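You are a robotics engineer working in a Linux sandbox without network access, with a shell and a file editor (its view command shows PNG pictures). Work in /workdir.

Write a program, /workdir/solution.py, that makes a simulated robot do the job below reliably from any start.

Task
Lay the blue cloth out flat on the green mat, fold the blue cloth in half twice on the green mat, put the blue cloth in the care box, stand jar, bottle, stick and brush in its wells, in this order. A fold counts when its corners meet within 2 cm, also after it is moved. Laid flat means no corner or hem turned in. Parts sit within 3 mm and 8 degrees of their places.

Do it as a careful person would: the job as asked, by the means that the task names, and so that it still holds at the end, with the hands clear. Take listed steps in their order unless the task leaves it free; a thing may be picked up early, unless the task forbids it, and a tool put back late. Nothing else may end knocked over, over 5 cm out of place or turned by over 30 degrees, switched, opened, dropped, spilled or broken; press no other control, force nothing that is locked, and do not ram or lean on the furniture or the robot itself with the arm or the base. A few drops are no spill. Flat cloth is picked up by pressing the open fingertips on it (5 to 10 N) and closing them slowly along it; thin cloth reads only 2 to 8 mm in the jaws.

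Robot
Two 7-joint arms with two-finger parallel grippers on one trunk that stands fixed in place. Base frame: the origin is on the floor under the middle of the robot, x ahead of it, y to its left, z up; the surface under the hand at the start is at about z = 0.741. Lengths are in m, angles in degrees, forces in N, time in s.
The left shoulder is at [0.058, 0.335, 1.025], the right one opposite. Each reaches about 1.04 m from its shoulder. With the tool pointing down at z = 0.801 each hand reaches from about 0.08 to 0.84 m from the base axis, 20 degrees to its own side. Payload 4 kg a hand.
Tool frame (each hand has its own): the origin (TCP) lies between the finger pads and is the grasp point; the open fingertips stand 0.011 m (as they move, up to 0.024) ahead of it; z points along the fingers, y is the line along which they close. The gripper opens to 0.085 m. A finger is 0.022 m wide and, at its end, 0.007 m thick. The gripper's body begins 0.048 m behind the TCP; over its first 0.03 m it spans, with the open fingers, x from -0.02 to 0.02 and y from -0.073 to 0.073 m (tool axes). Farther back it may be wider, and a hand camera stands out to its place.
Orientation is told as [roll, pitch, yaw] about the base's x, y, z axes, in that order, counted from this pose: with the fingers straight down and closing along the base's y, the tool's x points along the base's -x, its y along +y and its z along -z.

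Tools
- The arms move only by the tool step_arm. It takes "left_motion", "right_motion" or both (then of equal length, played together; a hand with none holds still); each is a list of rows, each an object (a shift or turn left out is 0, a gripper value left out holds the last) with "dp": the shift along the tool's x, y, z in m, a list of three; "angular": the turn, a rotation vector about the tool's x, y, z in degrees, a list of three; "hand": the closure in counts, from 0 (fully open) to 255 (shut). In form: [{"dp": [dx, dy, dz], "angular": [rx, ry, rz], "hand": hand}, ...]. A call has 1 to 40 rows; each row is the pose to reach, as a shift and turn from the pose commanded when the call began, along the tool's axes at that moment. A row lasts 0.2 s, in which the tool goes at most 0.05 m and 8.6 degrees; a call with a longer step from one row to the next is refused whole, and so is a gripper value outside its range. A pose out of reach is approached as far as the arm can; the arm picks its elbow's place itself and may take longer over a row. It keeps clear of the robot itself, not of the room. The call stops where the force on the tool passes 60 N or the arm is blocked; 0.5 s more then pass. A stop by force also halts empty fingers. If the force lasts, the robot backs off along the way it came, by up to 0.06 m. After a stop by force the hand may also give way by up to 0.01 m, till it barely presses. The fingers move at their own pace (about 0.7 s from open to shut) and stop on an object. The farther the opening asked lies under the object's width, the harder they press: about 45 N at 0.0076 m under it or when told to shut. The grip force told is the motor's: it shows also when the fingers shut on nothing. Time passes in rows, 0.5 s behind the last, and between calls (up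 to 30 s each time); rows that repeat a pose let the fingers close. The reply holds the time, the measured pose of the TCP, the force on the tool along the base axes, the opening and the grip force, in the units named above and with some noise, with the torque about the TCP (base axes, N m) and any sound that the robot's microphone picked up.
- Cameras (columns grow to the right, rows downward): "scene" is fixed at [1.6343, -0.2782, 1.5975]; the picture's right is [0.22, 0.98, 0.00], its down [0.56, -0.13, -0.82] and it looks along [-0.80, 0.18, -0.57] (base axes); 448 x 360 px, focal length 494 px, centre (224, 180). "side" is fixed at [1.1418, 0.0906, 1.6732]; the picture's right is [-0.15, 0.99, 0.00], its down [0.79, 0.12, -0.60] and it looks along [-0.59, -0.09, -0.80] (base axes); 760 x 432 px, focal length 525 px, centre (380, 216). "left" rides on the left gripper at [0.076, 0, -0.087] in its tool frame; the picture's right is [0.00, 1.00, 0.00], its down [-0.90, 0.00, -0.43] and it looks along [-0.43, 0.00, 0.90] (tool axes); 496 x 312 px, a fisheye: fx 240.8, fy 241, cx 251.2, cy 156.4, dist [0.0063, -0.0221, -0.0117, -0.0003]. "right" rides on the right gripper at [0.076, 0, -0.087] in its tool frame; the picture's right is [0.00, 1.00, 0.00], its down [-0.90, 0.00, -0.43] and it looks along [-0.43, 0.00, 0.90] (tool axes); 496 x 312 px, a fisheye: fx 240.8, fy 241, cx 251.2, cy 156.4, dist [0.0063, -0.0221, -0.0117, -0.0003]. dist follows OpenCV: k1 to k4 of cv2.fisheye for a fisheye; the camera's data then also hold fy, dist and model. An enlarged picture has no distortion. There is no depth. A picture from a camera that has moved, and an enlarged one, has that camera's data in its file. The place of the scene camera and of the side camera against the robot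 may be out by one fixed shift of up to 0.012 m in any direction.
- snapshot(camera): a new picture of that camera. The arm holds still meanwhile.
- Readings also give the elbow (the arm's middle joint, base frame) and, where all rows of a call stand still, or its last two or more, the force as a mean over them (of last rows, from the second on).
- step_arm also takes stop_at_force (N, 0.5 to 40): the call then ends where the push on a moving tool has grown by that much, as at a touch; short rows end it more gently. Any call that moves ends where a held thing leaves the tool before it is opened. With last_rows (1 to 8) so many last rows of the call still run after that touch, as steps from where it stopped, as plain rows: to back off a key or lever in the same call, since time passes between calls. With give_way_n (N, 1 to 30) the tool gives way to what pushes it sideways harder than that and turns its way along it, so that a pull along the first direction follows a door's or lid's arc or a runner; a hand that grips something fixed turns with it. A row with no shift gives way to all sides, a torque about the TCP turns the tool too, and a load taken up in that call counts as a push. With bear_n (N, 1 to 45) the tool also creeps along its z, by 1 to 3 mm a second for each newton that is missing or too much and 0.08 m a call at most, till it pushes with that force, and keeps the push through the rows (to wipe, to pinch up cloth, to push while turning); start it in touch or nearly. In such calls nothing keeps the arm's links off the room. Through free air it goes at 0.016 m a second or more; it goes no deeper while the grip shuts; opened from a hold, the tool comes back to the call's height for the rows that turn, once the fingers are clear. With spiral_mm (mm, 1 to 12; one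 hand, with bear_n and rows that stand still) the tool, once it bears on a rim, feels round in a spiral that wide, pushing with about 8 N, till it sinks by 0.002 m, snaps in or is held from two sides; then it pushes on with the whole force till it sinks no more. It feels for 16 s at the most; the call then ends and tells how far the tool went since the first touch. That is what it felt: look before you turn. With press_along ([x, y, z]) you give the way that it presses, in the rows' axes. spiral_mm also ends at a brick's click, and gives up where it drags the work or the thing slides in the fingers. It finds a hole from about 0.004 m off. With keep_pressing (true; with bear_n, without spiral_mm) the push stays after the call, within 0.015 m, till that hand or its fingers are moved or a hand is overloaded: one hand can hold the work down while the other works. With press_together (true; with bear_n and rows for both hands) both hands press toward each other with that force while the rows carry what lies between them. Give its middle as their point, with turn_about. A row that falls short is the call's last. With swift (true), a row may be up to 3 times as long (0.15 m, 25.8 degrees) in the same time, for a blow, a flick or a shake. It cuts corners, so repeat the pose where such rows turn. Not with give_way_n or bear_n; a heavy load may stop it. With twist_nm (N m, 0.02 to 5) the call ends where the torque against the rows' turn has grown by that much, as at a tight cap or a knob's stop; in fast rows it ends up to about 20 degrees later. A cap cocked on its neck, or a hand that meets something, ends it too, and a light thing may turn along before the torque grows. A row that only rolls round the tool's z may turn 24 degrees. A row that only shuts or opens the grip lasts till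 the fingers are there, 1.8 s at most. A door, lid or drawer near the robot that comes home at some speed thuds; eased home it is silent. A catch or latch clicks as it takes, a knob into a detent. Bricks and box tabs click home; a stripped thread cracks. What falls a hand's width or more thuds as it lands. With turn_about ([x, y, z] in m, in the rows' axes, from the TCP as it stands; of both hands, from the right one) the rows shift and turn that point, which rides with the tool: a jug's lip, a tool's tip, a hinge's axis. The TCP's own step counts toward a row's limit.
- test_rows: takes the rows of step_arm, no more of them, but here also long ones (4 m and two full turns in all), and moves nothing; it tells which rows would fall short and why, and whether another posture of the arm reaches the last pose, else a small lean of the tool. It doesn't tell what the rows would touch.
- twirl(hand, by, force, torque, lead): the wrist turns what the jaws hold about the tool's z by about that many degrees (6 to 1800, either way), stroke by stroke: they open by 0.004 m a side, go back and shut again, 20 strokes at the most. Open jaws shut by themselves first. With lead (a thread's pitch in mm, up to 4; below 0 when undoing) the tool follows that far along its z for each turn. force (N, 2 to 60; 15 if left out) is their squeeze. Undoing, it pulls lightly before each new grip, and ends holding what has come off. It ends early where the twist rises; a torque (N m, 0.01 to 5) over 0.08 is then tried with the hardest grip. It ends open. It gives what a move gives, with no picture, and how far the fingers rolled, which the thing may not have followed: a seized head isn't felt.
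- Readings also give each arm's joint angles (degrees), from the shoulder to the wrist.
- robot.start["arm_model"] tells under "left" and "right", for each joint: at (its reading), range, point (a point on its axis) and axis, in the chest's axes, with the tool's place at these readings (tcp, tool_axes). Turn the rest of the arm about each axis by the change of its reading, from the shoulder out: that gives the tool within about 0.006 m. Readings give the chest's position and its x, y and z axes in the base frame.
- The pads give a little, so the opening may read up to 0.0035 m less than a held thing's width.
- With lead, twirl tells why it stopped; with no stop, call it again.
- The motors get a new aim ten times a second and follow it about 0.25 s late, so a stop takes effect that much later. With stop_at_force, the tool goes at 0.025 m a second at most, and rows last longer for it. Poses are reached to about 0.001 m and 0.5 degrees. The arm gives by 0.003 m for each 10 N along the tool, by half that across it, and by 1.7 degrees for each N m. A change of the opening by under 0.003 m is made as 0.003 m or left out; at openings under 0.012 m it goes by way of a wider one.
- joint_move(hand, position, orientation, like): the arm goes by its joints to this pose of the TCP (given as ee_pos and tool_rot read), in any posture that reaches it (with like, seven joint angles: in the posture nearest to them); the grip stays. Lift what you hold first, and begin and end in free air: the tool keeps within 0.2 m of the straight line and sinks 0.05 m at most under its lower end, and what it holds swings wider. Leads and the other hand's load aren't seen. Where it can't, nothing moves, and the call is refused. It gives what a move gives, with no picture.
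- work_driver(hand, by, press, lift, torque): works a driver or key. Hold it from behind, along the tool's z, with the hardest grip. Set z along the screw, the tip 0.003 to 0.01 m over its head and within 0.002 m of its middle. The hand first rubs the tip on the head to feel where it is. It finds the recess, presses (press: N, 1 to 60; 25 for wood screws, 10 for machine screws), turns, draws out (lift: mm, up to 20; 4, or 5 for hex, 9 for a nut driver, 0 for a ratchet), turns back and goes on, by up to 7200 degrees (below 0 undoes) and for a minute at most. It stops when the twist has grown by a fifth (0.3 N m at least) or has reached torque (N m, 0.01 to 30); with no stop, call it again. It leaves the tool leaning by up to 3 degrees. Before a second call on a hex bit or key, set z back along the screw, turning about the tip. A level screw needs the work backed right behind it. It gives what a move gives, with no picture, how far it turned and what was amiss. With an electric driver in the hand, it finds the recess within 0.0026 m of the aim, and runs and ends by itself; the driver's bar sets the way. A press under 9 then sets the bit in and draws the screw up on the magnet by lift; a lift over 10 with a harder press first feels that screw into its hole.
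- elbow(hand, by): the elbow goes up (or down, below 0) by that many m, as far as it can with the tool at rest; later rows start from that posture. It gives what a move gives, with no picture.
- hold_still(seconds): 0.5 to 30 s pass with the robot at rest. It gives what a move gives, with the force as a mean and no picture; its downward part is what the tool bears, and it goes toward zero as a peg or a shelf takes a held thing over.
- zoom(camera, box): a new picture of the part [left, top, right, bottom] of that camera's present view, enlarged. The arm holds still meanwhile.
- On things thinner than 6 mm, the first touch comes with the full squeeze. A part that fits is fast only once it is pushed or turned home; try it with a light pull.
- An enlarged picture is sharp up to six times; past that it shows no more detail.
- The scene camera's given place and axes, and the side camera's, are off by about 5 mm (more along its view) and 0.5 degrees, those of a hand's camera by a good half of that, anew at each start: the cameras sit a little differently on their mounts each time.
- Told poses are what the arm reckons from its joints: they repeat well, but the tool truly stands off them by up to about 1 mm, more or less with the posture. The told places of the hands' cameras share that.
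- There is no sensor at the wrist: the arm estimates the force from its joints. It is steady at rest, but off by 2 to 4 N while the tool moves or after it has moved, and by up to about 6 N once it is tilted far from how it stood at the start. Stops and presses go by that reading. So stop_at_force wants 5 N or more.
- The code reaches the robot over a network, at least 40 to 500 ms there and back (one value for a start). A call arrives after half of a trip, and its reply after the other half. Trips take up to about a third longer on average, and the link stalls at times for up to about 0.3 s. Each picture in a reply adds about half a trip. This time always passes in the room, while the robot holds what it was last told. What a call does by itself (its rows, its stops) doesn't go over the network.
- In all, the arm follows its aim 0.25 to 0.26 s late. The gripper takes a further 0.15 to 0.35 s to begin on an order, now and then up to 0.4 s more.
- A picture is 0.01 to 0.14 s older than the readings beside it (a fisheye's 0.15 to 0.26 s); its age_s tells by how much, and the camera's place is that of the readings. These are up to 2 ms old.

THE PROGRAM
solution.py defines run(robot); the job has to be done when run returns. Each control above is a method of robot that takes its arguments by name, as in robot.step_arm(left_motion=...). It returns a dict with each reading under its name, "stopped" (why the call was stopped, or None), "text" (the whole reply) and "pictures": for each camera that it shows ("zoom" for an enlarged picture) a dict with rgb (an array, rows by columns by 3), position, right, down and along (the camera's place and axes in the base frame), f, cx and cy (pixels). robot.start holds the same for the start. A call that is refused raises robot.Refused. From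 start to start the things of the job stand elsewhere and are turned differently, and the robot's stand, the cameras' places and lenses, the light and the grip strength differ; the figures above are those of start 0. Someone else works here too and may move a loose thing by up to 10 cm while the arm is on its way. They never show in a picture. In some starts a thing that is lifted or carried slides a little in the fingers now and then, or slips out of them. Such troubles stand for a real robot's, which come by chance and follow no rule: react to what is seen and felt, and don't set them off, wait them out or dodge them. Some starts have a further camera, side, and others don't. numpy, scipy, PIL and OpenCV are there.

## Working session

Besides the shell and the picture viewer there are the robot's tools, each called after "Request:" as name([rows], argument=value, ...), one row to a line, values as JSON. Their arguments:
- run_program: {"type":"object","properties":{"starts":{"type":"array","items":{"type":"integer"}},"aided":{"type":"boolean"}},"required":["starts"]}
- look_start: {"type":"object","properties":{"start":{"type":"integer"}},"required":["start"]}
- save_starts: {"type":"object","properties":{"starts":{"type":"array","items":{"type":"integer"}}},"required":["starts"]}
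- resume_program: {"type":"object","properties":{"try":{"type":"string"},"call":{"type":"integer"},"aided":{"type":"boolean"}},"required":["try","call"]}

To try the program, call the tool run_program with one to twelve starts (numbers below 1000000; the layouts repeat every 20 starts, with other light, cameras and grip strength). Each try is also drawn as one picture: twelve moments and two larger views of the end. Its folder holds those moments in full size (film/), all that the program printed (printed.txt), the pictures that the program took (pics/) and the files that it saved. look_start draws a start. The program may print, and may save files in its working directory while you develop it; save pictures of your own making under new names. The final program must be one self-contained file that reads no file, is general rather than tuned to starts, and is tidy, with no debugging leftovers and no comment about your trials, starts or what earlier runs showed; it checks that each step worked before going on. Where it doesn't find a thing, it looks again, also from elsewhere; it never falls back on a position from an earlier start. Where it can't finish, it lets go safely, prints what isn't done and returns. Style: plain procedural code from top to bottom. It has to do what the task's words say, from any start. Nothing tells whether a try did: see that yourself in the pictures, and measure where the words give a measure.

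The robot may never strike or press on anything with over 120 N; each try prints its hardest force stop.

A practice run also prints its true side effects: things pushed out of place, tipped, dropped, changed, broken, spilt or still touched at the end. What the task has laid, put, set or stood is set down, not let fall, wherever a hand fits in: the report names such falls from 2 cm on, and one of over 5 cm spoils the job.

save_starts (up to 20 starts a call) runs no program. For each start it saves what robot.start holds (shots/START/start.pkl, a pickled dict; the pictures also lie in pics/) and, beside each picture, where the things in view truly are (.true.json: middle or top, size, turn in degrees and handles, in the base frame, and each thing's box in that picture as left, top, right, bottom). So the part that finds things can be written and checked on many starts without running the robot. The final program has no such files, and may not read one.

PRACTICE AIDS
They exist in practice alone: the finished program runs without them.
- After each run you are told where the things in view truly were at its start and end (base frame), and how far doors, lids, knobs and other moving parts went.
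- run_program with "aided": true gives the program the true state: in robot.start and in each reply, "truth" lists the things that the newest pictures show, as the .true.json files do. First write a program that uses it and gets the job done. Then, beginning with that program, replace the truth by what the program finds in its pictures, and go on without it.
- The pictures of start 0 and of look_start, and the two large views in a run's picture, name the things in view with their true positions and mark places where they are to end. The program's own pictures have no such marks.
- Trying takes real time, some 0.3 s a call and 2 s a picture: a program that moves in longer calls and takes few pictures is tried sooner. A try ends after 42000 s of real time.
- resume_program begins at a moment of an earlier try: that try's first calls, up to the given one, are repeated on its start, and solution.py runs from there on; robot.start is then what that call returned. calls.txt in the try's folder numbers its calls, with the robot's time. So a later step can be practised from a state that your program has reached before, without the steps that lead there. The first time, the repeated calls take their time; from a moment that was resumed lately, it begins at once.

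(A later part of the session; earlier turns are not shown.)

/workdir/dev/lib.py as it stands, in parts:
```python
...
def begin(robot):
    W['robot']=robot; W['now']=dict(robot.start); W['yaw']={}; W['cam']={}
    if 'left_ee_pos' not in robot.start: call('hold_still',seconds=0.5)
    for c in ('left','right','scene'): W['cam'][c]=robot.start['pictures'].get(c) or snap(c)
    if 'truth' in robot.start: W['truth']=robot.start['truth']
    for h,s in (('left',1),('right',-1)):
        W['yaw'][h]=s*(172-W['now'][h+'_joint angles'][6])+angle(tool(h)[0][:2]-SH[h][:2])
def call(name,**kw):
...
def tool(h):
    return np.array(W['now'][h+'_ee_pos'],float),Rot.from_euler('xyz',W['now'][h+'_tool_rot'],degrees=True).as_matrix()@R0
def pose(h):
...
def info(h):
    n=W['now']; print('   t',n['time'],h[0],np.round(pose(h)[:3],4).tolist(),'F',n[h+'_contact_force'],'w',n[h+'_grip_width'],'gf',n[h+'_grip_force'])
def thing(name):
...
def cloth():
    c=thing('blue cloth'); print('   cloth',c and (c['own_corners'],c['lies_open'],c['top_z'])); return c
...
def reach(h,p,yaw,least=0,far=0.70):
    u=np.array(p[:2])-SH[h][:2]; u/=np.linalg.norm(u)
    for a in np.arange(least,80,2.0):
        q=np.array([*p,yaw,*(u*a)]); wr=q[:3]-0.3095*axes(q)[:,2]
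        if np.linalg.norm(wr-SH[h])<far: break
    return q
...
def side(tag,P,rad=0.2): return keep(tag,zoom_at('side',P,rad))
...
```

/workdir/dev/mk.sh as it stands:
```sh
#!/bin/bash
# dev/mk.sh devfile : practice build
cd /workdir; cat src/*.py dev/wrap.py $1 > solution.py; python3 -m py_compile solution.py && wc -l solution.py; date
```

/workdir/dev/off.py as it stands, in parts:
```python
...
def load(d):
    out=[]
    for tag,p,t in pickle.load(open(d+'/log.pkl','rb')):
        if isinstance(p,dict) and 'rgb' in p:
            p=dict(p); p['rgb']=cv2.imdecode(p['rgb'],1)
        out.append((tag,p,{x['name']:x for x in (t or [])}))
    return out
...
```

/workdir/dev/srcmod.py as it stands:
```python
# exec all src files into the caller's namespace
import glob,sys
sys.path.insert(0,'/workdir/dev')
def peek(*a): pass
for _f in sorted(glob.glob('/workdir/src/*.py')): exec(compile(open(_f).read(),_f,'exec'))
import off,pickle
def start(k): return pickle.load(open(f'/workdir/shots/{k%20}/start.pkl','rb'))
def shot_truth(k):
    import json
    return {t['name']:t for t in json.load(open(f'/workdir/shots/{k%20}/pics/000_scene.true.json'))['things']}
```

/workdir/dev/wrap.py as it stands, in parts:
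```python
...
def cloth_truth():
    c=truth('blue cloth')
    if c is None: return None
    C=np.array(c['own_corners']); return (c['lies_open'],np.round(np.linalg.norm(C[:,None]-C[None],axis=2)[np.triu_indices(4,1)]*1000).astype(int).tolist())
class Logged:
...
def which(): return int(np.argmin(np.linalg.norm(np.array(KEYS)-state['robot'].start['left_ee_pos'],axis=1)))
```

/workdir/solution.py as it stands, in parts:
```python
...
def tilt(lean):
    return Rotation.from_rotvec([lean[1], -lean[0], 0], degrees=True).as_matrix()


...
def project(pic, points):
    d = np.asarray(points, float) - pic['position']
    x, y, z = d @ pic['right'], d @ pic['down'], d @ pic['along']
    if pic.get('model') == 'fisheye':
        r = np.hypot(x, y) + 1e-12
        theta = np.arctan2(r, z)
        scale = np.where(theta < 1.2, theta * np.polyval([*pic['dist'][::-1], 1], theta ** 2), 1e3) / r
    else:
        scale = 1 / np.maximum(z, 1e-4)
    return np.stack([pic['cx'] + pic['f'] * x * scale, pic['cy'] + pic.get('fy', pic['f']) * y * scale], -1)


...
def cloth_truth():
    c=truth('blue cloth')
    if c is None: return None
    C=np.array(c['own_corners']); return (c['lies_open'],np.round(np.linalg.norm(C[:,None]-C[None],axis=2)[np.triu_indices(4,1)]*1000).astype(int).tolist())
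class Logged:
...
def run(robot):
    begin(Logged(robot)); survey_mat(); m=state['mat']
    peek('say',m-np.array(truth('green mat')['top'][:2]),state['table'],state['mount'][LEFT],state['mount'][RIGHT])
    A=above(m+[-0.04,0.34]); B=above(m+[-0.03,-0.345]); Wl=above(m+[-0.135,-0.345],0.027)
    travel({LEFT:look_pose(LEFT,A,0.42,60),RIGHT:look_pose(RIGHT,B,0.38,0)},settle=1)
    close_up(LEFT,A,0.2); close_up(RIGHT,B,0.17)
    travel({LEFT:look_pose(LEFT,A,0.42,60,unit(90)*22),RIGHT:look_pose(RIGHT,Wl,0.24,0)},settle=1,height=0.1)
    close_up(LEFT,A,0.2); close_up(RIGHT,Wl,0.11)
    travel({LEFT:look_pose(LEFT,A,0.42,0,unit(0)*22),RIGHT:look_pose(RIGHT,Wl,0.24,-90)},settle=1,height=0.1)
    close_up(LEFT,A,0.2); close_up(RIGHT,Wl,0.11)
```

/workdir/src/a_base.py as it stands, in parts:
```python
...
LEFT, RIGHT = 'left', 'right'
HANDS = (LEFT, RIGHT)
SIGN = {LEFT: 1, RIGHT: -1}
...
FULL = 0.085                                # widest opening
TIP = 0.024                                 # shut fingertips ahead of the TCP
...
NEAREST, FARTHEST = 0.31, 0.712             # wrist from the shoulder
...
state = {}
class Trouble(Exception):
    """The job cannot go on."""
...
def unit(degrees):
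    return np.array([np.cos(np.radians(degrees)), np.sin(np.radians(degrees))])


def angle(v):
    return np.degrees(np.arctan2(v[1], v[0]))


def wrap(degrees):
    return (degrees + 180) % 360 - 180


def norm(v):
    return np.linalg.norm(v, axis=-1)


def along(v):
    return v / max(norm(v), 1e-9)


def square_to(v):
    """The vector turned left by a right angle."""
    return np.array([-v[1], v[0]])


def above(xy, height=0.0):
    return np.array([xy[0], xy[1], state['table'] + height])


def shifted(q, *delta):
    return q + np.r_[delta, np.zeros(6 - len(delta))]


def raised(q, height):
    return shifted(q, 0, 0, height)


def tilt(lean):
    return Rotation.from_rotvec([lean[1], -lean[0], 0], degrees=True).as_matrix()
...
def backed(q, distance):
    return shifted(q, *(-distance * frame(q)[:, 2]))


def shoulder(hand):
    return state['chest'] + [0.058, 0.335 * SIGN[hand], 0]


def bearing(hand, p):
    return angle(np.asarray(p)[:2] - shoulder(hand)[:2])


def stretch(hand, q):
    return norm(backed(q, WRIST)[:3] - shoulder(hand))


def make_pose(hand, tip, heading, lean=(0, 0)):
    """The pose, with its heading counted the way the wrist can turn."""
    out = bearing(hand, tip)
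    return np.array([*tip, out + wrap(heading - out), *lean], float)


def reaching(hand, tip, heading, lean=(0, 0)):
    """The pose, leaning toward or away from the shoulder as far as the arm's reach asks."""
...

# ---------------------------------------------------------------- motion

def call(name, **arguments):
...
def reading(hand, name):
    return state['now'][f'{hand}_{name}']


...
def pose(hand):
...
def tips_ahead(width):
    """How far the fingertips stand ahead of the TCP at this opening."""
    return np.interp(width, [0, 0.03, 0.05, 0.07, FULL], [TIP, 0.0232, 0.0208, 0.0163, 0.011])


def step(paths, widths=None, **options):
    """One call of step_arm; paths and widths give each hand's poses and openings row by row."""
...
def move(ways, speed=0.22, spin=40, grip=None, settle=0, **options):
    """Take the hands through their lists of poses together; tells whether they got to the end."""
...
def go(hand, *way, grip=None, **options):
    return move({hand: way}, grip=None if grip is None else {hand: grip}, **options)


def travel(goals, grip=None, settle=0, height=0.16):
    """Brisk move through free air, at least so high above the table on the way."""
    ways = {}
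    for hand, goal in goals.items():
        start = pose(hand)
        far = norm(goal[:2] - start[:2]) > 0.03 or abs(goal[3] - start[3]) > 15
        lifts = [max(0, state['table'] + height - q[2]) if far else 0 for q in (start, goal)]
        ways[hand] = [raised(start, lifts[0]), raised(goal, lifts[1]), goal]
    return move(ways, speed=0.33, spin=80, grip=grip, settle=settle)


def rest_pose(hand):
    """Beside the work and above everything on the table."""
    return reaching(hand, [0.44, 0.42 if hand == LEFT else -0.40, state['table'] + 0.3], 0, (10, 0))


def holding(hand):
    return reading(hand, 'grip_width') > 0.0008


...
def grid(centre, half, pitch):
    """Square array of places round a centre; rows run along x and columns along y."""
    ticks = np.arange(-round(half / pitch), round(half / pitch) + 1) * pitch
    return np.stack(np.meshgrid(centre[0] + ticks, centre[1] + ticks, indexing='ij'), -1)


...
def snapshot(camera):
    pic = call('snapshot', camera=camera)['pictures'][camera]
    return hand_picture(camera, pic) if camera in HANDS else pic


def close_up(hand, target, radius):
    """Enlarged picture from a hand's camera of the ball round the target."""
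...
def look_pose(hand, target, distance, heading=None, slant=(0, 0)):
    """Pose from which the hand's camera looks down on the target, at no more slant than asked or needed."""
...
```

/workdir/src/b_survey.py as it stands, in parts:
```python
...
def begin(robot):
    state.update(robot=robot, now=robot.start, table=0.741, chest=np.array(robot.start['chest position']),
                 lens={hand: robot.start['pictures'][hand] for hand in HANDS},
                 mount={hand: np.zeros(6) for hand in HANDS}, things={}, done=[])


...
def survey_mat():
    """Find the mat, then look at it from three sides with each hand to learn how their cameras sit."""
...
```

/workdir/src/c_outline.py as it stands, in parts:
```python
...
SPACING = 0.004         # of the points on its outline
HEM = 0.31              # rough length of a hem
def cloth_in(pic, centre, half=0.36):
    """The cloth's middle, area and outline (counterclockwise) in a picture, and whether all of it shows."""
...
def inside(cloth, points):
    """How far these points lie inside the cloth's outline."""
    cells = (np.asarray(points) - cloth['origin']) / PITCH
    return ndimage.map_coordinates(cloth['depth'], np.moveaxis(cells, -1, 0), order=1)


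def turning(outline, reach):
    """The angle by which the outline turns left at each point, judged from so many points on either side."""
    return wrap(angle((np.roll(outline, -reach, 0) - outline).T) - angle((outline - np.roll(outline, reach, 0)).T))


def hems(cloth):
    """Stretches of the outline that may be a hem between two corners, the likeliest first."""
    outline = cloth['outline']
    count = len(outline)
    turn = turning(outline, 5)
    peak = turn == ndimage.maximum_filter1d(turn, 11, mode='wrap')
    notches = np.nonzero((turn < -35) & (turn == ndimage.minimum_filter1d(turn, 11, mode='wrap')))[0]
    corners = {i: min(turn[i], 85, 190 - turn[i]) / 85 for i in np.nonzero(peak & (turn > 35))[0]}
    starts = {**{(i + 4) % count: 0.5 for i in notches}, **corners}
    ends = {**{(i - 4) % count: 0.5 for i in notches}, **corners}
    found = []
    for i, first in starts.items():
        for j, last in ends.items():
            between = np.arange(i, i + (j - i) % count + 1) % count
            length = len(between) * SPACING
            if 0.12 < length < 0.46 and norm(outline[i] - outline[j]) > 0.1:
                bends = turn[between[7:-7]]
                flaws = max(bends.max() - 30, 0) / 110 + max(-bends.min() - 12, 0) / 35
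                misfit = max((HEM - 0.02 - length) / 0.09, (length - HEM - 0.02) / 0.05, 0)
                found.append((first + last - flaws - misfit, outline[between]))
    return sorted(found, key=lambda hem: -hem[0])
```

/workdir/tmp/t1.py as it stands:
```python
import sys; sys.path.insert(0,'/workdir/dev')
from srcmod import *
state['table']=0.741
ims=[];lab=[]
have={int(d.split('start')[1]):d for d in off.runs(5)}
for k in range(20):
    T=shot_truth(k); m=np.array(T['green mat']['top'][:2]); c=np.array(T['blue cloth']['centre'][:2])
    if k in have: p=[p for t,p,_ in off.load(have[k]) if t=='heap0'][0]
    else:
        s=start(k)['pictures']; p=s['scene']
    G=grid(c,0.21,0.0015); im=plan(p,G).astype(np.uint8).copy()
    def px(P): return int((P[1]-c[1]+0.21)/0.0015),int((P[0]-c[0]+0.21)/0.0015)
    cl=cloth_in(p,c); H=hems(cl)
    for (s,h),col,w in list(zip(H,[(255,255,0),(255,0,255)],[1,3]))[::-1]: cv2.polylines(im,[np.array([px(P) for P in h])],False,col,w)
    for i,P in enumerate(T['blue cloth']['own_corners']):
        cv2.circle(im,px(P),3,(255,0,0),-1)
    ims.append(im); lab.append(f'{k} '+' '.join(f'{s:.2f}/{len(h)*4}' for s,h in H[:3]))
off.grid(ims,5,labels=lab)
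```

View /workdir/tmp/t.png

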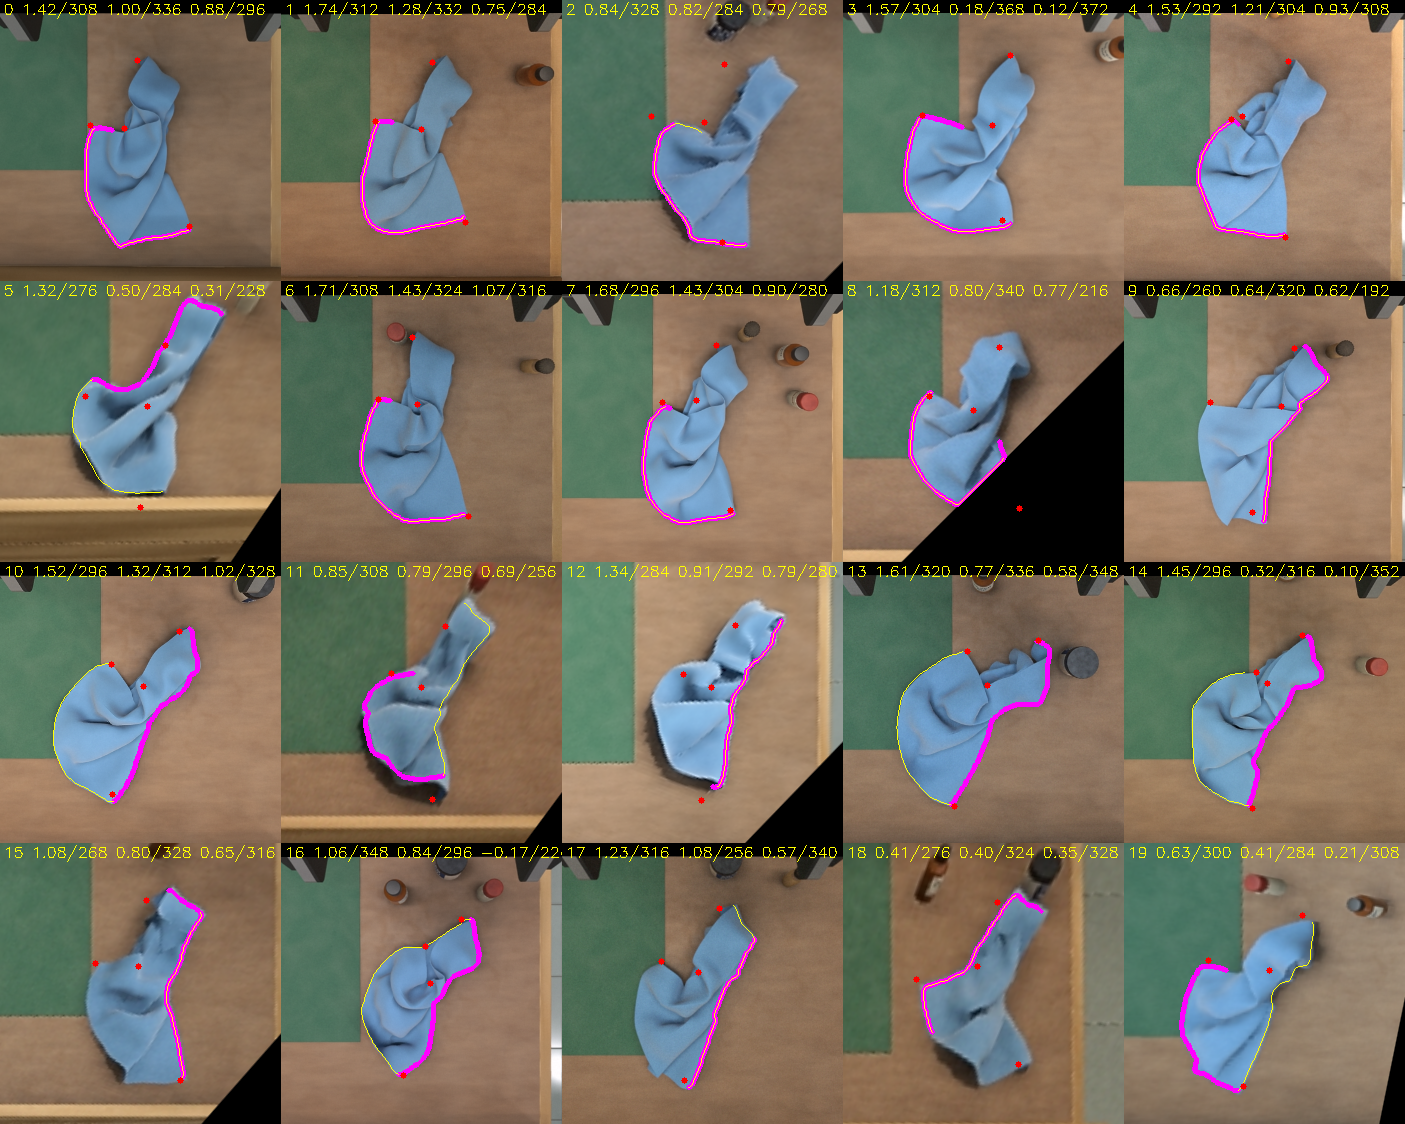

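```bash
cd /workdir; python3 - <<'EOF'
s=open('src/c_outline.py').read()
i=s.index('def hems')
s=s[:i]+'''def hems(cloth):
    """Stretches of the outline that may be a hem between two corners, the likeliest first."""
    outline = cloth['outline']
    count = len(outline)
    turn = turning(outline, 5)
    inward = unit(angle((np.roll(outline, -5, 0) - np.roll(outline, 5, 0)).T) + 90).T
    thin = inside(cloth, outline + 0.05 * inward) < 0.03
    peaks = np.nonzero((turn > 35) & (turn == ndimage.maximum_filter1d(turn, 11, mode='wrap')))[0]
    notches = np.nonzero((turn < -15) & (turn == ndimage.minimum_filter1d(turn, 11, mode='wrap')))[0]
    corners = {i: min(turn[i], 85, 190 - turn[i]) / 85 for i in peaks}
    starts = {**{(i + 4) % count: 0.4 for i in notches}, **corners}
    ends = {**{(i - 4) % count: 0.4 for i in notches}, **corners}
    found = []
    for i, first in starts.items():
        for j, last in ends.items():
            between = np.arange(i, i + (j - i) % count + 1) % count
            length = len(between) * SPACING
            if 0.12 < length < 0.46 and norm(outline[i] - outline[j]) > 0.1:
                bends = turn[between[7:-7]]
                flaws = max(bends.max() - 30, 0) / 130 + max(-bends.min() - 12, 0) / 45 + 2 * thin[between[7:-7]].mean()
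                misfit = max((HEM - 0.02 - length) / 0.12, (length - HEM - 0.02) / 0.05, 0)
                found.append((first + last - flaws - misfit, outline[between]))
    return sorted(found, key=lambda hem: -hem[0])
'''
open('src/c_outline.py','w').write(s)
s=open('tmp/t1.py').read()
s=s.replace("    if k in have: p=","    if k not in have: continue\n    if k in have: p=").replace("ims,5","ims,6")
open('tmp/t1.py','w').write(s)
EOF
python3 tmp/t1.py
```

```text
(no output)
```

View /workdir/tmp/t.png

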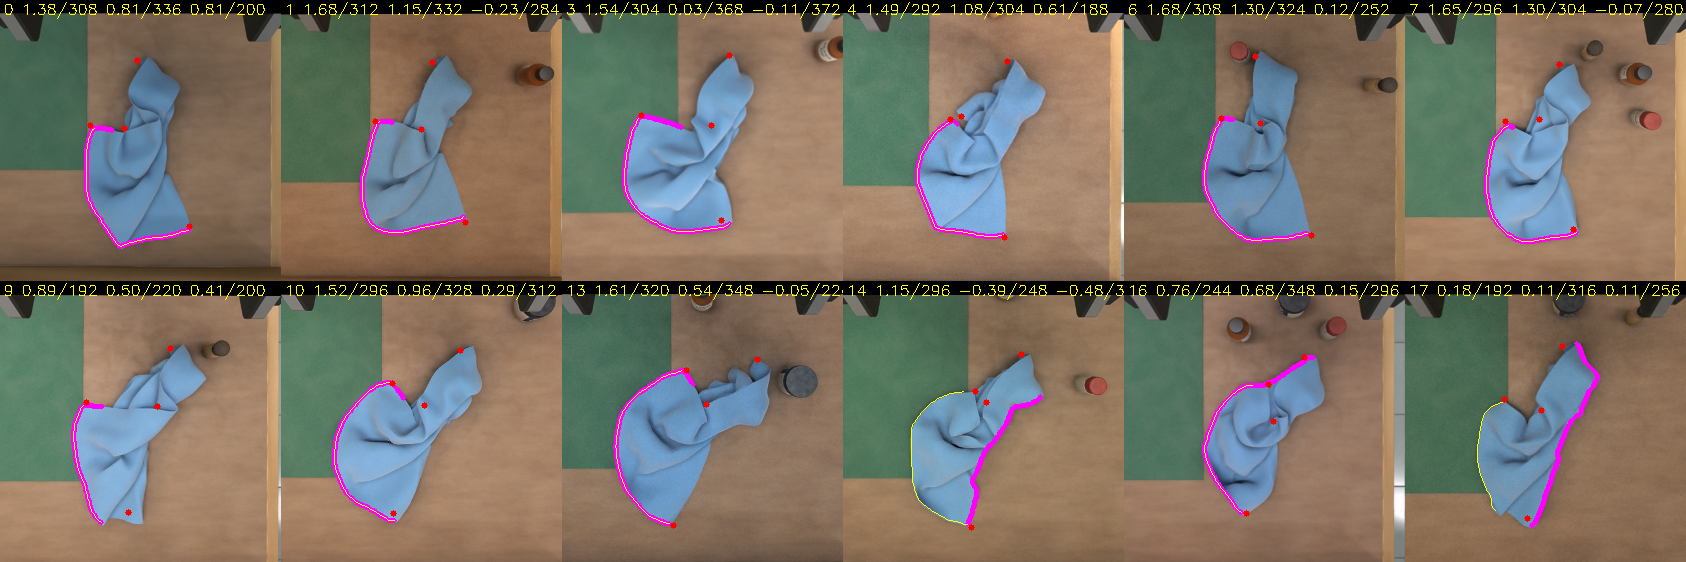

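```bash
cd /workdir; cat >> src/c_outline.py <<'EOF'


def quadrangle(cloth):
    """Corners (counterclockwise) of the four straight lines that fit the outline, and how far it strays from each."""
    outline = cloth['outline']
    middle, sides, turn = cv2.minAreaRect(outline.astype(np.float32))
    lines, strays = [], []
    for k in range(4):
        out = unit(turn + 90 * k)
        u, v = (outline - middle) @ square_to(out), (outline - middle) @ out
        part = (np.abs(u) < 0.43 * sides[1 - k % 2]) & (v > 0)
        weights = np.ones(part.sum())
        for _ in range(6):
            fit = np.polyfit(u[part], v[part], 1, w=weights)
            off = v[part] - np.polyval(fit, u[part])
            weights = 1 / np.hypot(off, 0.002)
        normal = out - fit[0] * square_to(out)
        lines.append([*normal, fit[1] + normal @ middle])
        strays.append(np.abs(off).max())
    lines = np.array(lines)
    corners = np.array([np.linalg.solve(lines[[k - 1, k], :2], lines[[k - 1, k], 2]) for k in range(4)])
    return corners, np.array(strays)


def flaws(cloth):
    """The quadrangle's corners and sides, and the worst gap between the cloth and each corner and each side."""
    corners, strays = quadrangle(cloth)
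    gaps = np.array([norm(cloth['outline'] - corner).min() for corner in corners])
    return corners, norm(np.roll(corners, -1, 0) - corners), gaps, strays


def look_at_cloth(hand=None, radius=0.25):
    """Look down on the cloth, from wherever it takes to see all of it. With a hand given, the other stays put."""
    best = None
    for attempt in range(4):
        centre = state['cloth']
        eye = hand or (LEFT if centre[1] > 0.08 else RIGHT)
        view = look_pose(eye, above(centre), min(radius * 1.9 + 0.03 * attempt, 0.52))
        goals = {eye: view} if hand else {**{other: rest_pose(other) for other in HANDS}, eye: view}
        travel(goals, grip={other: FULL for other in goals}, settle=1)
        cloth = cloth_in(close_up(eye, above(centre), radius * (1 + 0.15 * attempt)), centre)
        if cloth and cloth['whole'] and norm(cloth['outline'] - centre).max() < 1.25 * radius * (1 + 0.15 * attempt):
            state['cloth'] = cloth['middle']
            return cloth
        best = cloth or best
        cloth = cloth_in(snapshot(eye), centre, 0.6) or cloth_in(snapshot('scene'), state['mat'], 0.6)
        if cloth:
            state['cloth'] = cloth['middle']
    if best is None:
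        raise Trouble('the cloth was not found')
    return best
EOF
cat > src/d_handle.py <<'EOF'

# ---------------------------------------------------------------- handling the cloth

PAD = 0.011             # half the width of a finger
PINCH = 0.04            # opening from which flat cloth is gathered


def touch_pose(hand, place, heading, width=PINCH, lean=0):
    """Pose with both open fingertips on the table round the place; None where no lean along the heading reaches it."""
    outward = 1 if abs(wrap(heading - bearing(hand, place))) < 90 else -1
    for extra in sorted(range(-15, 50), key=abs):
        slope = lean + outward * extra
        q = make_pose(hand, above(place, PAD * abs(np.sin(np.radians(slope)))), heading, slope * unit(heading))
        q = backed(q, tips_ahead(width) - TIP)
        if NEAREST < stretch(hand, q) < FARTHEST:
            return q
    return None


def pinch_site(cloth, corner, heading):
    """The place nearest to a corner at which both fingertips come down on the cloth."""
    places = grid(corner, 0.09, 0.002).reshape(-1, 2)
    ahead = unit(heading)
    pads = [s * 0.007 * ahead + t * (PINCH / 2 + 0.0035) * square_to(ahead) for s in (-1, 1) for t in (-1, 1)]
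    shortfall = np.maximum(0.004 - inside(cloth, places[:, None] + pads).min(1), 0)
    return places[np.argmin(norm(places - corner) + 30 * shortfall)]


def press(hands, force=8):
    step({hand: [pose(hand)] * 3 for hand in hands}, bear_n=force)


def land(poses, width, force=8, height=0.16):
    """Bring the open fingertips down and press them on the cloth."""
    grip = {hand: width for hand in poses}
    arrived = travel({hand: raised(q, 0.045) for hand, q in poses.items()}, grip=grip, height=height)
    if arrived:
        move({hand: [raised(q, 0.006)] for hand, q in poses.items()}, speed=0.1, grip=grip)
        press(poses, force)
    return arrived


def knead(widths, shifts, force=8):
    """Work the pressing fingers through these openings while each hand slides through its list of shifts."""
    jog = 0.0004 * (np.arange(len(widths)) % 2)
    paths = {hand: [shifted(pose(hand), *(shift + [tiny, 0])) for shift, tiny in zip(way, jog)]
             for hand, way in shifts.items()}
    peek(step(paths, {hand: widths for hand in shifts}, bear_n=force))


def gather(hands, width=PINCH, sweep=(0, 0)):
    """Close the pressing fingers slowly, so that the cloth rises between them."""
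    widths = np.r_[np.linspace(width, 0.013, int(width / 0.0075))[1:], 0, 0, 0, 0]
    way = np.outer(1 - np.r_[width, widths[:-1]] / width, sweep)
    knead(widths, {hand: way for hand in hands})


def pinch(poses):
    """Pinch up the cloth at these poses; tells whether every hand has it."""
    if any(q is None for q in poses.values()) or not land(poses, PINCH):
        return False
    gather(poses)
    move({hand: [raised(pose(hand), 0.02)] for hand in poses}, speed=0.1)
    peek('say', 'pinch', *[(hand[0], reading(hand, 'grip_width'), reading(hand, 'grip_force')) for hand in poses])
    return all(holding(hand) for hand in poses)


def let_go(hands):
    """Lower the hands to the table, open them and lift them clear."""
    move({hand: [reaching(hand, above(pose(hand), 0.008), pose(hand)[3], pose(hand)[4:])] for hand in hands}, speed=0.12)
    step({hand: [pose(hand)] for hand in hands}, {hand: [PINCH] for hand in hands})
    move({hand: [raised(pose(hand), 0.08)] for hand in hands}, speed=0.15)


def grasp(hands=HANDS, line=None, leans=None):
    """How the hands stand on the line from the right to the left one: middle, direction and each hand's seat."""
    tips = np.array([pose(hand)[:2] for hand in hands])
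    line = angle(tips[0] - tips[1]) if line is None else line
    seats = {hand: [(tip - tips.mean(0)) @ unit(line), pose(hand)[3] - line, (leans or {}).get(hand, 0)]
             for hand, tip in zip(hands, tips)}
    return {'middle': tips.mean(0), 'line': line, 'seats': seats}


def carry(hold, *stations, speed=0.13, settle=0, **options):
    """Move the holding hands as one through stations of middle, height and lean, with their line as the hold has it."""
    ways = {hand: [reaching(hand, above(middle + offset * unit(hold['line']), height), hold['line'] + heading,
                            own * unit(hold['line']) + lean) for middle, height, lean in stations]
            for hand, (offset, heading, own) in hold['seats'].items()}
    hold['middle'] = stations[-1][0]
    return move(ways, speed=speed, spin=30, settle=settle, **options)


def swing(hold, middle, height, line):
    """Carry the hanging cloth to a place, turning it on the way."""
    count = int(abs(line - hold['line']) / 12) + 1
    rise = pose(next(iter(hold['seats'])))[2] - state['table']
    course = np.linspace([*hold['middle'], rise, hold['line']], [*middle, height, line], count + 1)[1:]
    ways = {hand: [reaching(hand, above(at[:2] + offset * unit(at[3]), at[2]), at[3] + heading, own * unit(at[3]))
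                   for at in course] for hand, (offset, heading, own) in hold['seats'].items()}
    hold.update(middle=np.array(middle), line=line)
    return move(ways, speed=0.14, spin=30, settle=2)


def tauten(hold, most):
    """Draw the hands apart till the cloth between them is just taut."""
    line = unit(hold['line'])
    go(LEFT, shifted(pose(LEFT), *(most * line)), speed=0.05, stop_at_force=6)
    half = (pose(LEFT) - pose(RIGHT))[:2] @ line / 2 - 0.001
    hold['middle'] = (pose(LEFT) + pose(RIGHT))[:2] / 2
    for hand in HANDS:
        hold['seats'][hand][0] = SIGN[hand] * half
    peek('say', 'taut', 2 * half, reading(LEFT, 'contact_force'), reading(LEFT, 'grip_width'), reading(RIGHT, 'grip_width'))


def lay(hold, foot, way, length, end, lean=0, floor=0.0):
    """Let the hanging cloth's lower edge touch at the foot and lay the rest down along the way."""
    profile = [(0.015, length - 0.012, 0), (0.6 * length, 0.55 * length, 0.5), (length - 0.02, 0.035, 1),
               (length + 0.008, end, 1)]
    return carry(hold, *[(foot + way * s, floor + z, -way * lean * share) for s, z, share in profile], speed=0.11)
EOF
cat > src/e_spread.py <<'EOF'

# ---------------------------------------------------------------- laying the cloth flat

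def work_spot():
    """Where on the mat the flat cloth is easiest to reach."""
    return np.clip([0.58, 0], state['mat'] - [0.025, 0.025], state['mat'] + [0.025, 0.025])


def pinch_corner(hand, cloth, corner):
    heading = bearing(hand, corner)
    return pinch({hand: touch_pose(hand, pinch_site(cloth, corner, heading), heading)})


def other_end(cloth, tip, guess):
    """The corner at which the hem ends that runs from the holding hand toward the guess."""
    outline, turn = cloth['outline'], turning(cloth['outline'], 5)
    length = norm(outline - tip)
    misfit = np.maximum((HEM - 0.04 - length) / 0.12, (length - HEM) / 0.04).clip(0)
    aside = np.abs(wrap(angle((outline - tip).T) - angle(guess - tip)))
    return outline[np.argmax(np.minimum(turn, 90 + turn / 10) / 85 - misfit - (aside / 25) ** 2)]


def shake_out(cloth, hem):
    """Hang the cloth from both ends of a hem and lay it down away from the robot."""
    first, second = min((hem[[0, -1]], hem[[-1, 0]]), key=lambda ends: sum(
        norm(end - shoulder(hand)[:2]) ** 4 for hand, end in zip((RIGHT, LEFT), ends)))
    travel({LEFT: rest_pose(LEFT)})
    if not pinch_corner(RIGHT, cloth, first):
        return let_go([RIGHT])
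    goal = np.clip(second + (HEM + 0.08) * unit(-112), state['mat'] - 0.17, state['mat'] + 0.17)
    turn = np.clip(wrap(angle(second - goal) - angle(second - first)), -45, 45)
    go(RIGHT, reaching(RIGHT, above(goal, 0.025), bearing(RIGHT, goal) + turn), speed=0.12)
    state['cloth'] = goal + 0.2 * along(second - goal)
    cloth = look_at_cloth(LEFT)
    if not pinch_corner(LEFT, cloth, other_end(cloth, goal, second)) or not holding(RIGHT):
        return let_go(HANDS)
    hold, spot = grasp(), work_spot()
    swing(hold, [min(hold['middle'][0], spot[0] + 0.1), spot[1]], 0.2, 90)
    tauten(hold, max(0.33 - 2 * hold['seats'][LEFT][0], 0.01))
    length = HEM - 0.035
    foot = spot - [HEM / 2 + 0.02, 0]
    carry(hold, (hold['middle'], length + 0.06, 0))
    swing(hold, foot - [0.04, 0], length + 0.06, 90)
    peek('hang', above(foot, 0.17), 0.25)
    lay(hold, foot, unit(0), length, 0.015)
    let_go(HANDS)
    state['cloth'] = spot


def near_hem(cloth):
    """Both ends, left one first, of a clear hem that faces the robot; None if there is none."""
    for score, hem in hems(cloth):
        if score > 1.2 and abs(wrap(angle(hem[0] - hem[-1]) - 90)) < 30 and norm(hem[0] - hem[-1]) > HEM - 0.06:
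            return hem[[0, -1]]
    return None


def lay_flat(cloth, ends):
    """Hang the cloth from the ends of its near hem, lay it down toward the robot and smooth that hem."""
    line = angle(ends[0] - ends[1])
    poses = {}
    for hand, end in zip(HANDS, ends):
        heading = line if hand == LEFT else line - 180
        poses[hand] = touch_pose(hand, pinch_site(cloth, end, heading), heading)
    if not pinch(poses):
        return let_go(HANDS)
    hold, spot = grasp(), work_spot()
    length = HEM - 0.04
    foot = spot + [HEM / 2, 0]
    swing(hold, [spot[0], spot[1]], 0.2, 90)
    tauten(hold, 0.05)
    swing(hold, foot + [0.03, 0], length + 0.035, 90)
    peek('hang', above(foot, 0.17), 0.25)
    lay(hold, foot, unit(180), length, 0.018)
    smooth_release(hold)
    state['cloth'] = spot
EOF
cat > dev/u1.py <<'EOF'
def smooth_release(hold):
    v=DEV['variant']=(DEV['variant']+1)%3; peek('say','variant',v)
    carry(hold,(hold['middle']+[0.016,0],0.003,0),speed=0.05)
    press(HANDS,5)
    widths=np.r_[np.linspace(0.013,PINCH,5),PINCH,PINCH]
    share=np.r_[0,widths[:-1]]/PINCH
    back=(0.0,0.02,0.02)[v]
    knead(widths,{h:np.outer(share,[back,0]) for h in HANDS},5)
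    peek('open',above(hold['middle']),0.2,'scene')
    if v<2:
        knead([PINCH]*6,{h:np.outer([.2,.4,.6,.8,1,1],[-0.04-back,0.008*SIGN[h]]) for h in HANDS},5)
    else:
        move({h:[raised(pose(h),0.025)] for h in HANDS},speed=0.1)
        move({h:[shifted(pose(h),-0.02,0,0),shifted(pose(h),-0.02,0,-0.02)] for h in HANDS},speed=0.1,grip={h:0 for h in HANDS}); press(HANDS,4)
        knead([0]*6,{h:np.outer([.2,.4,.6,.8,1,1],[-0.06,0.01*SIGN[h]]) for h in HANDS},4)
    move({h:[raised(pose(h),0.06)] for h in HANDS},speed=0.12)
def report(c):
    C,S,G,D=flaws(c); peek('say','cloth',cloth_truth(),'sides',np.round(S*1000).astype(int).tolist(),'gaps',np.round(G*1000).astype(int).tolist(),'strays',np.round(D*1000).astype(int).tolist())
def run(robot):
    try:
        begin(Logged(robot)); DEV['variant']=which()%3; survey_mat()
        state['cloth']=cloth_in(robot.start['pictures']['scene'],state['mat'],0.6)['middle']
        neat=0
        for k in range(5):
            c=look_at_cloth(); report(c)
            if neat==2: break
            ends=near_hem(c)
            if ends is not None: lay_flat(c,ends); neat+=1
            else: peek('say','rough',hems(c)[0][0]); shake_out(c,hems(c)[0][1])
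    except Exception as e:
        import traceback; print(traceback.format_exc()[-500:])
EOF
dev/mk.sh dev/u1.py
```

```text
769 solution.py
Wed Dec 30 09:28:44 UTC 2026
```

```bash
cd /workdir; cat > dev/fake.py <<'EOF'
# kinematic stand-in: python3 dev/fake.py [layout] ; runs solution.py against a drawn table
import sys,pickle,json,os,numpy as np,cv2
from scipy.spatial.transform import Rotation as Rot
sys.path.insert(0,'/workdir'); os.chdir('/workdir/tmp')
import solution as S
K=int(sys.argv[1]) if len(sys.argv)>1 else 0
st=pickle.load(open(f'/workdir/shots/{K}/start.pkl','rb')); T={t['name']:t for t in json.load(open(f'/workdir/shots/{K}/pics/000_scene.true.json'))['things']}
mat=np.array(T['green mat']['top'][:2]); D=np.diag([-1.,1,-1])
def rect(c,a,b,deg=0):
    e=S.unit(deg); n=S.square_to(e); return np.array([c+e*a*i+n*b*j for i,j in((-1,-1),(1,-1),(1,1),(-1,1))])
class Fake:
    class Refused(Exception): pass
    def __init__(s):
        s.start=dict(st,truth=list(T.values())); s.t=0
        s.p={h:np.array(st[h+'_ee_pos']) for h in S.HANDS}; s.R={h:Rot.from_euler('xyz',st[h+'_tool_rot'],degrees=True).as_matrix()@D for h in S.HANDS}
        s.head={h:S.angle(s.R[h][:,0]) for h in S.HANDS}; s.w={h:0.085 for h in S.HANDS}; s.n=0
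        c=np.array(T['blue cloth']['own_corners'])[:,:2]; s.poly=np.array([c[3],c[3]+[0.08,-0.03],c[3]+[0.16,-0.01],c[2],c[0]+[0.03,0.04],c[0],c[1]])
    def reply(s,stopped=None):
        r={'time':round(s.t,1),'stopped':stopped,'text':'','truth':list(T.values())}
        for h in S.HANDS:
            r[h+'_ee_pos']=s.p[h].tolist(); r[h+'_tool_rot']=Rot.from_matrix(s.R[h]@D).as_euler('xyz',degrees=True).tolist(); r[h+'_grip_width']=s.w[h]; r[h+'_grip_force']=30.; r[h+'_contact_force']=[0,0,0]; r[h+'_torque']=[0,0,0]
            r[h+'_joint angles']=[0]*6+[S.SIGN[h]*(S.bearing(h,s.p[h])-s.head[h])-8]
        return r
    def step_arm(s,**kw):
        s.n+=1; k=3 if kw.get('swift') else 1; ns=set(); who=[]; fr=sys._getframe(1)
        while fr: who.append(fr.f_code.co_name); fr=fr.f_back
        for h in S.HANDS:
            rows=kw.get(h+'_motion')
            if not rows: continue
            json.dumps(rows); ns.add(len(rows)); p0,R0=s.p[h],s.R[h]; warn=None
            for i,row in enumerate(rows):
                p=p0+R0@row.get('dp',[0,0,0]); R=R0@Rot.from_rotvec(row.get('angular',[0,0,0]),degrees=True).as_matrix()
                d=np.linalg.norm(p-s.p[h]); a=np.degrees(Rot.from_matrix(s.R[h].T@R).magnitude())
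                if d>0.05*k or a>8.6*k: raise Fake.Refused(f'row {i} {d} {a} {who[:6]}')
                s.p[h],s.R[h]=p,R; z=R[:,2]; lean=S.along(z[:2])*np.degrees(np.arctan2(np.hypot(*z[:2]),-z[2]))
                s.head[h]+=S.wrap(S.angle(S.tilt(lean).T@R[:,0])-s.head[h]); w=np.linalg.norm(p-0.31*z-S.shoulder(h))
                if not 0.295<w<0.72: warn=f'stretch {w:.3f}'
                if abs(s.head[h]-S.bearing(h,p))>166: warn=f'heading {s.head[h]:.0f}'
                if 'hand' in row: s.w[h]=max(0.085*(1-row['hand']/255),s.held(h,who))
            if warn: print('  fake:',h,warn,[n for n in who[1:9] if n not in('f','call','step','move')])
        assert len(ns)==1 and max(ns)<=40; s.t+=0.2*max(ns)+0.6
        if 'lay' in who:
            c=S.work_spot()
            if 'fold_once' in who: s.poly=rect(c,0.08,0.16,135)
            elif 'fold_twice' in who: s.poly=rect(c,0.08,0.08,0)
            elif 'stow_cloth' in who: s.poly=rect(mat+[0.005,-0.345],0.08,0.08,0)
            else: s.poly=rect(c,0.158,0.158,2)
        return s.reply()
    def held(s,h,who): return 0.002
    def hold_still(s,seconds): s.t+=seconds; return s.reply()
    def cam(s,c):
        p=dict(st['pictures'][c])
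        if c in S.HANDS: R=s.R[c]; p.update(position=s.p[c]+R@S.CAMERA,right=R@[0,1,0],down=R@[-0.902,0,-0.431],along=R@[-0.431,0,0.902])
        return p
    def rays(s,p,u,v):
        x=(u-p['cx'])/p['f']; y=(v-p['cy'])/p['f']; z=np.ones_like(x)
        if p.get('model')=='fisheye':
            r=np.hypot(x,y)+1e-9; th=r
            for _ in range(5): th=r/np.polyval([*p['dist'][::-1],1],np.minimum(th,1.2)**2)
            x,y,z=x/r*np.sin(th),y/r*np.sin(th),np.cos(th)
        d=x[...,None]*p['right']+y[...,None]*p['down']+z[...,None]*p['along']; return d/np.linalg.norm(d,axis=-1,keepdims=True)
    def draw(s,p):
        tex=np.zeros((1600,1600,3),np.uint8); tex[:]=(170,130,100); px=lambda P:np.round((np.array(P)+[0.2,0.8])[:,::-1]*1000).astype(np.int32)
        cv2.fillPoly(tex,[px(rect(mat,.21,.21))],(60,115,85)); cv2.fillPoly(tex,[px(s.poly)],(110,160,220))
        H,W=p['rgb'].shape[:2]; d=s.rays(p,*np.meshgrid(np.arange(W)*1.,np.arange(H)*1.)); P=p['position']+d*((0.741-p['position'][2])/np.minimum(d[...,2:],-1e-3))
        p['rgb']=cv2.remap(tex,((P[...,1]+0.8)*1000).astype(np.float32),((P[...,0]+0.2)*1000).astype(np.float32),1); return p
    def snapshot(s,camera): return {'pictures':{camera:s.draw(s.cam(camera))},'stopped':None}
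    def zoom(s,camera,box):
        p=s.cam(camera); a=s.rays(p,np.array((box[0]+box[2])/2),np.array((box[1]+box[3])/2)); r=np.cross(p['down'],a); r/=np.linalg.norm(r)
        q=dict(rgb=np.zeros((496,496,3)),position=p['position'],along=a,right=r,down=np.cross(a,r),f=248/np.tan((box[2]-box[0])/2/p['f']),cx=248,cy=248)
        return {'pictures':{'zoom':s.draw(q)},'stopped':None}
f=Fake(); S.run(f); print('calls',f.n,'time',round(f.t))
EOF
python3 dev/fake.py 0; for k in 8 10 19 18; do python3 dev/fake.py $k | grep -E 'fake|Error|calls'; done
```

```text
  fake: left heading 270 ['travel', 'survey_mat', 'run', '<module>']
  fake: left heading 151 ['travel', 'survey_mat', 'run', '<module>']
11.6 cloth (0.27, [104, 261, 120, 177, 50, 212]) sides [175, 253, 170, 131] gaps [17, 4, 21, 4] strays [106, 77, 34, 46]
11.6 rough 1.4156
22.6 pinch ('r', 0.002, 30.0)
  fake: left stretch 0.725 ['travel', 'land', 'pinch', 'pinch_corner', 'shake_out']
35.4 pinch ('l', 0.002, 30.0)
40.8 taut 0.328 [0, 0, 0] 0.002 0.002
57.0 cloth (0.27, [104, 261, 120, 177, 50, 212]) sides [316, 315, 315, 316] gaps [3, 2, 3, 3] strays [1, 1, 1, 1]
65.6 pinch ('l', 0.002, 30.0) ('r', 0.002, 30.0)
70.4 taut 0.3407 [0, 0, 0] 0.002 0.002
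78.0 variant 1
88.8 cloth (0.27, [104, 261, 120, 177, 50, 212]) sides [316, 315, 315, 316] gaps [3, 2, 3, 3] strays [1, 1, 1, 1]
97.4 pinch ('l', 0.002, 30.0) ('r', 0.002, 30.0)
102.2 taut 0.3407 [0, 0, 0] 0.002 0.002
109.8 variant 2
124.4 cloth (0.27, [104, 261, 120, 177, 50, 212]) sides [316, 315, 315, 316] gaps [3, 2, 3, 3] strays [1, 1, 1, 1]
calls 59 time 124
  fake: right stretch 0.733 ['travel', 'land', 'pinch', 'pinch_corner', 'shake_out']
  fake: left stretch 0.730 ['travel', 'land', 'pinch', 'pinch_corner', 'shake_out']
calls 56 time 117
  fake: left heading 270 ['travel', 'survey_mat', 'run', '<module>']
  fake: left heading 151 ['travel', 'survey_mat', 'run', '<module>']
  fake: right stretch 0.725 ['travel', 'land', 'pinch', 'pinch_corner', 'shake_out']
  fake: left stretch 0.727 ['travel', 'land', 'pinch', 'pinch_corner', 'shake_out']
  fake: left stretch 0.724 ['travel', 'look_at_cloth', 'run', '<module>']
  fake: right stretch 0.729 ['travel', 'look_at_cloth', 'run', '<module>']
calls 60 time 126
  fake: left heading 270 ['travel', 'survey_mat', 'run', '<module>']
  fake: right heading -270 ['travel', 'survey_mat', 'run', '<module>']
  fake: left heading 151 ['travel', 'survey_mat', 'run', '<module>']
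  fake: right heading -151 ['travel', 'survey_mat', 'run', '<module>']
  fake: right stretch 0.723 ['travel', 'land', 'pinch', 'pinch_corner', 'shake_out']
  fake: left stretch 0.726 ['travel', 'land', 'pinch', 'pinch_corner', 'shake_out']
  fake: left stretch 0.723 ['travel', 'look_at_cloth', 'run', '<module>']
  fake: right stretch 0.728 ['travel', 'look_at_cloth', 'run', '<module>']
calls 60 time 126
  fake: left heading 270 ['travel', 'survey_mat', 'run', '<module>']
  fake: left heading 135 ['travel', 'survey_mat', 'run', '<module>']
  fake: right stretch 0.731 ['travel', 'land', 'pinch', 'pinch_corner', 'shake_out']
  fake: left stretch 0.728 ['travel', 'land', 'pinch', 'pinch_corner', 'shake_out']
calls 59 time 123
```

```bash
cd /workdir; python3 - <<'EOF'
s=open('dev/fake.py').read()
s=s.replace("s.head={h:S.angle(s.R[h][:,0]) for h in S.HANDS}","s.head={h:-180*S.SIGN[h] for h in S.HANDS}")
open('dev/fake.py','w').write(s)
s=open('src/a_base.py').read()
s=s.replace('''def raised(q, height):
    return shifted(q, 0, 0, height)


''','')
s=s.replace('''# ---------------------------------------------------------------- motion
''','''def raised(hand, q, height):
    return np.r_[q[:2], q[2] + height, q[3], reaching(hand, q[:3] + [0, 0, height], q[3], q[4:])[4:]]


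# ---------------------------------------------------------------- motion
''')
s=s.replace("[raised(start, lifts[0]), raised(goal, lifts[1]), goal]","[raised(hand, start, lifts[0]), raised(hand, goal, lifts[1]), goal]")
s=s.replace('''def rest_pose(hand):''','''def lift(hands, height, speed=0.12, **options):
    return move({hand: [raised(hand, pose(hand), height)] for hand in hands}, speed=speed, **options)


def rest_pose(hand):''')
open('src/a_base.py','w').write(s)
s=open('src/d_handle.py').read()
s=s.replace("raised(q, 0.045)","raised(hand, q, 0.045)").replace("[raised(q, 0.006)]","[shifted(q, 0, 0, 0.006)]")
s=s.replace("move({hand: [raised(pose(hand), 0.02)] for hand in poses}, speed=0.1)","lift(poses, 0.02)")
s=s.replace("move({hand: [raised(pose(hand), 0.08)] for hand in hands}, speed=0.15)","lift(hands, 0.08)")
open('src/d_handle.py','w').write(s)
s=open('dev/u1.py').read()
s=s.replace("move({h:[raised(pose(h),0.025)] for h in HANDS},speed=0.1)","lift(HANDS,0.025)").replace("move({h:[raised(pose(h),0.06)] for h in HANDS},speed=0.12)","lift(HANDS,0.06)")
open('dev/u1.py','w').write(s)
EOF
dev/mk.sh dev/u1.py; for k in 0 8 10 19 18; do python3 dev/fake.py $k | grep -E 'fake|Error|calls'; done
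```

```text
773 solution.py
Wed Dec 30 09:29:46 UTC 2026
calls 59 time 122
calls 56 time 117
calls 60 time 123
  fake: left heading -173 ['travel', 'survey_mat', 'run', '<module>']
calls 60 time 123
calls 59 time 120
```

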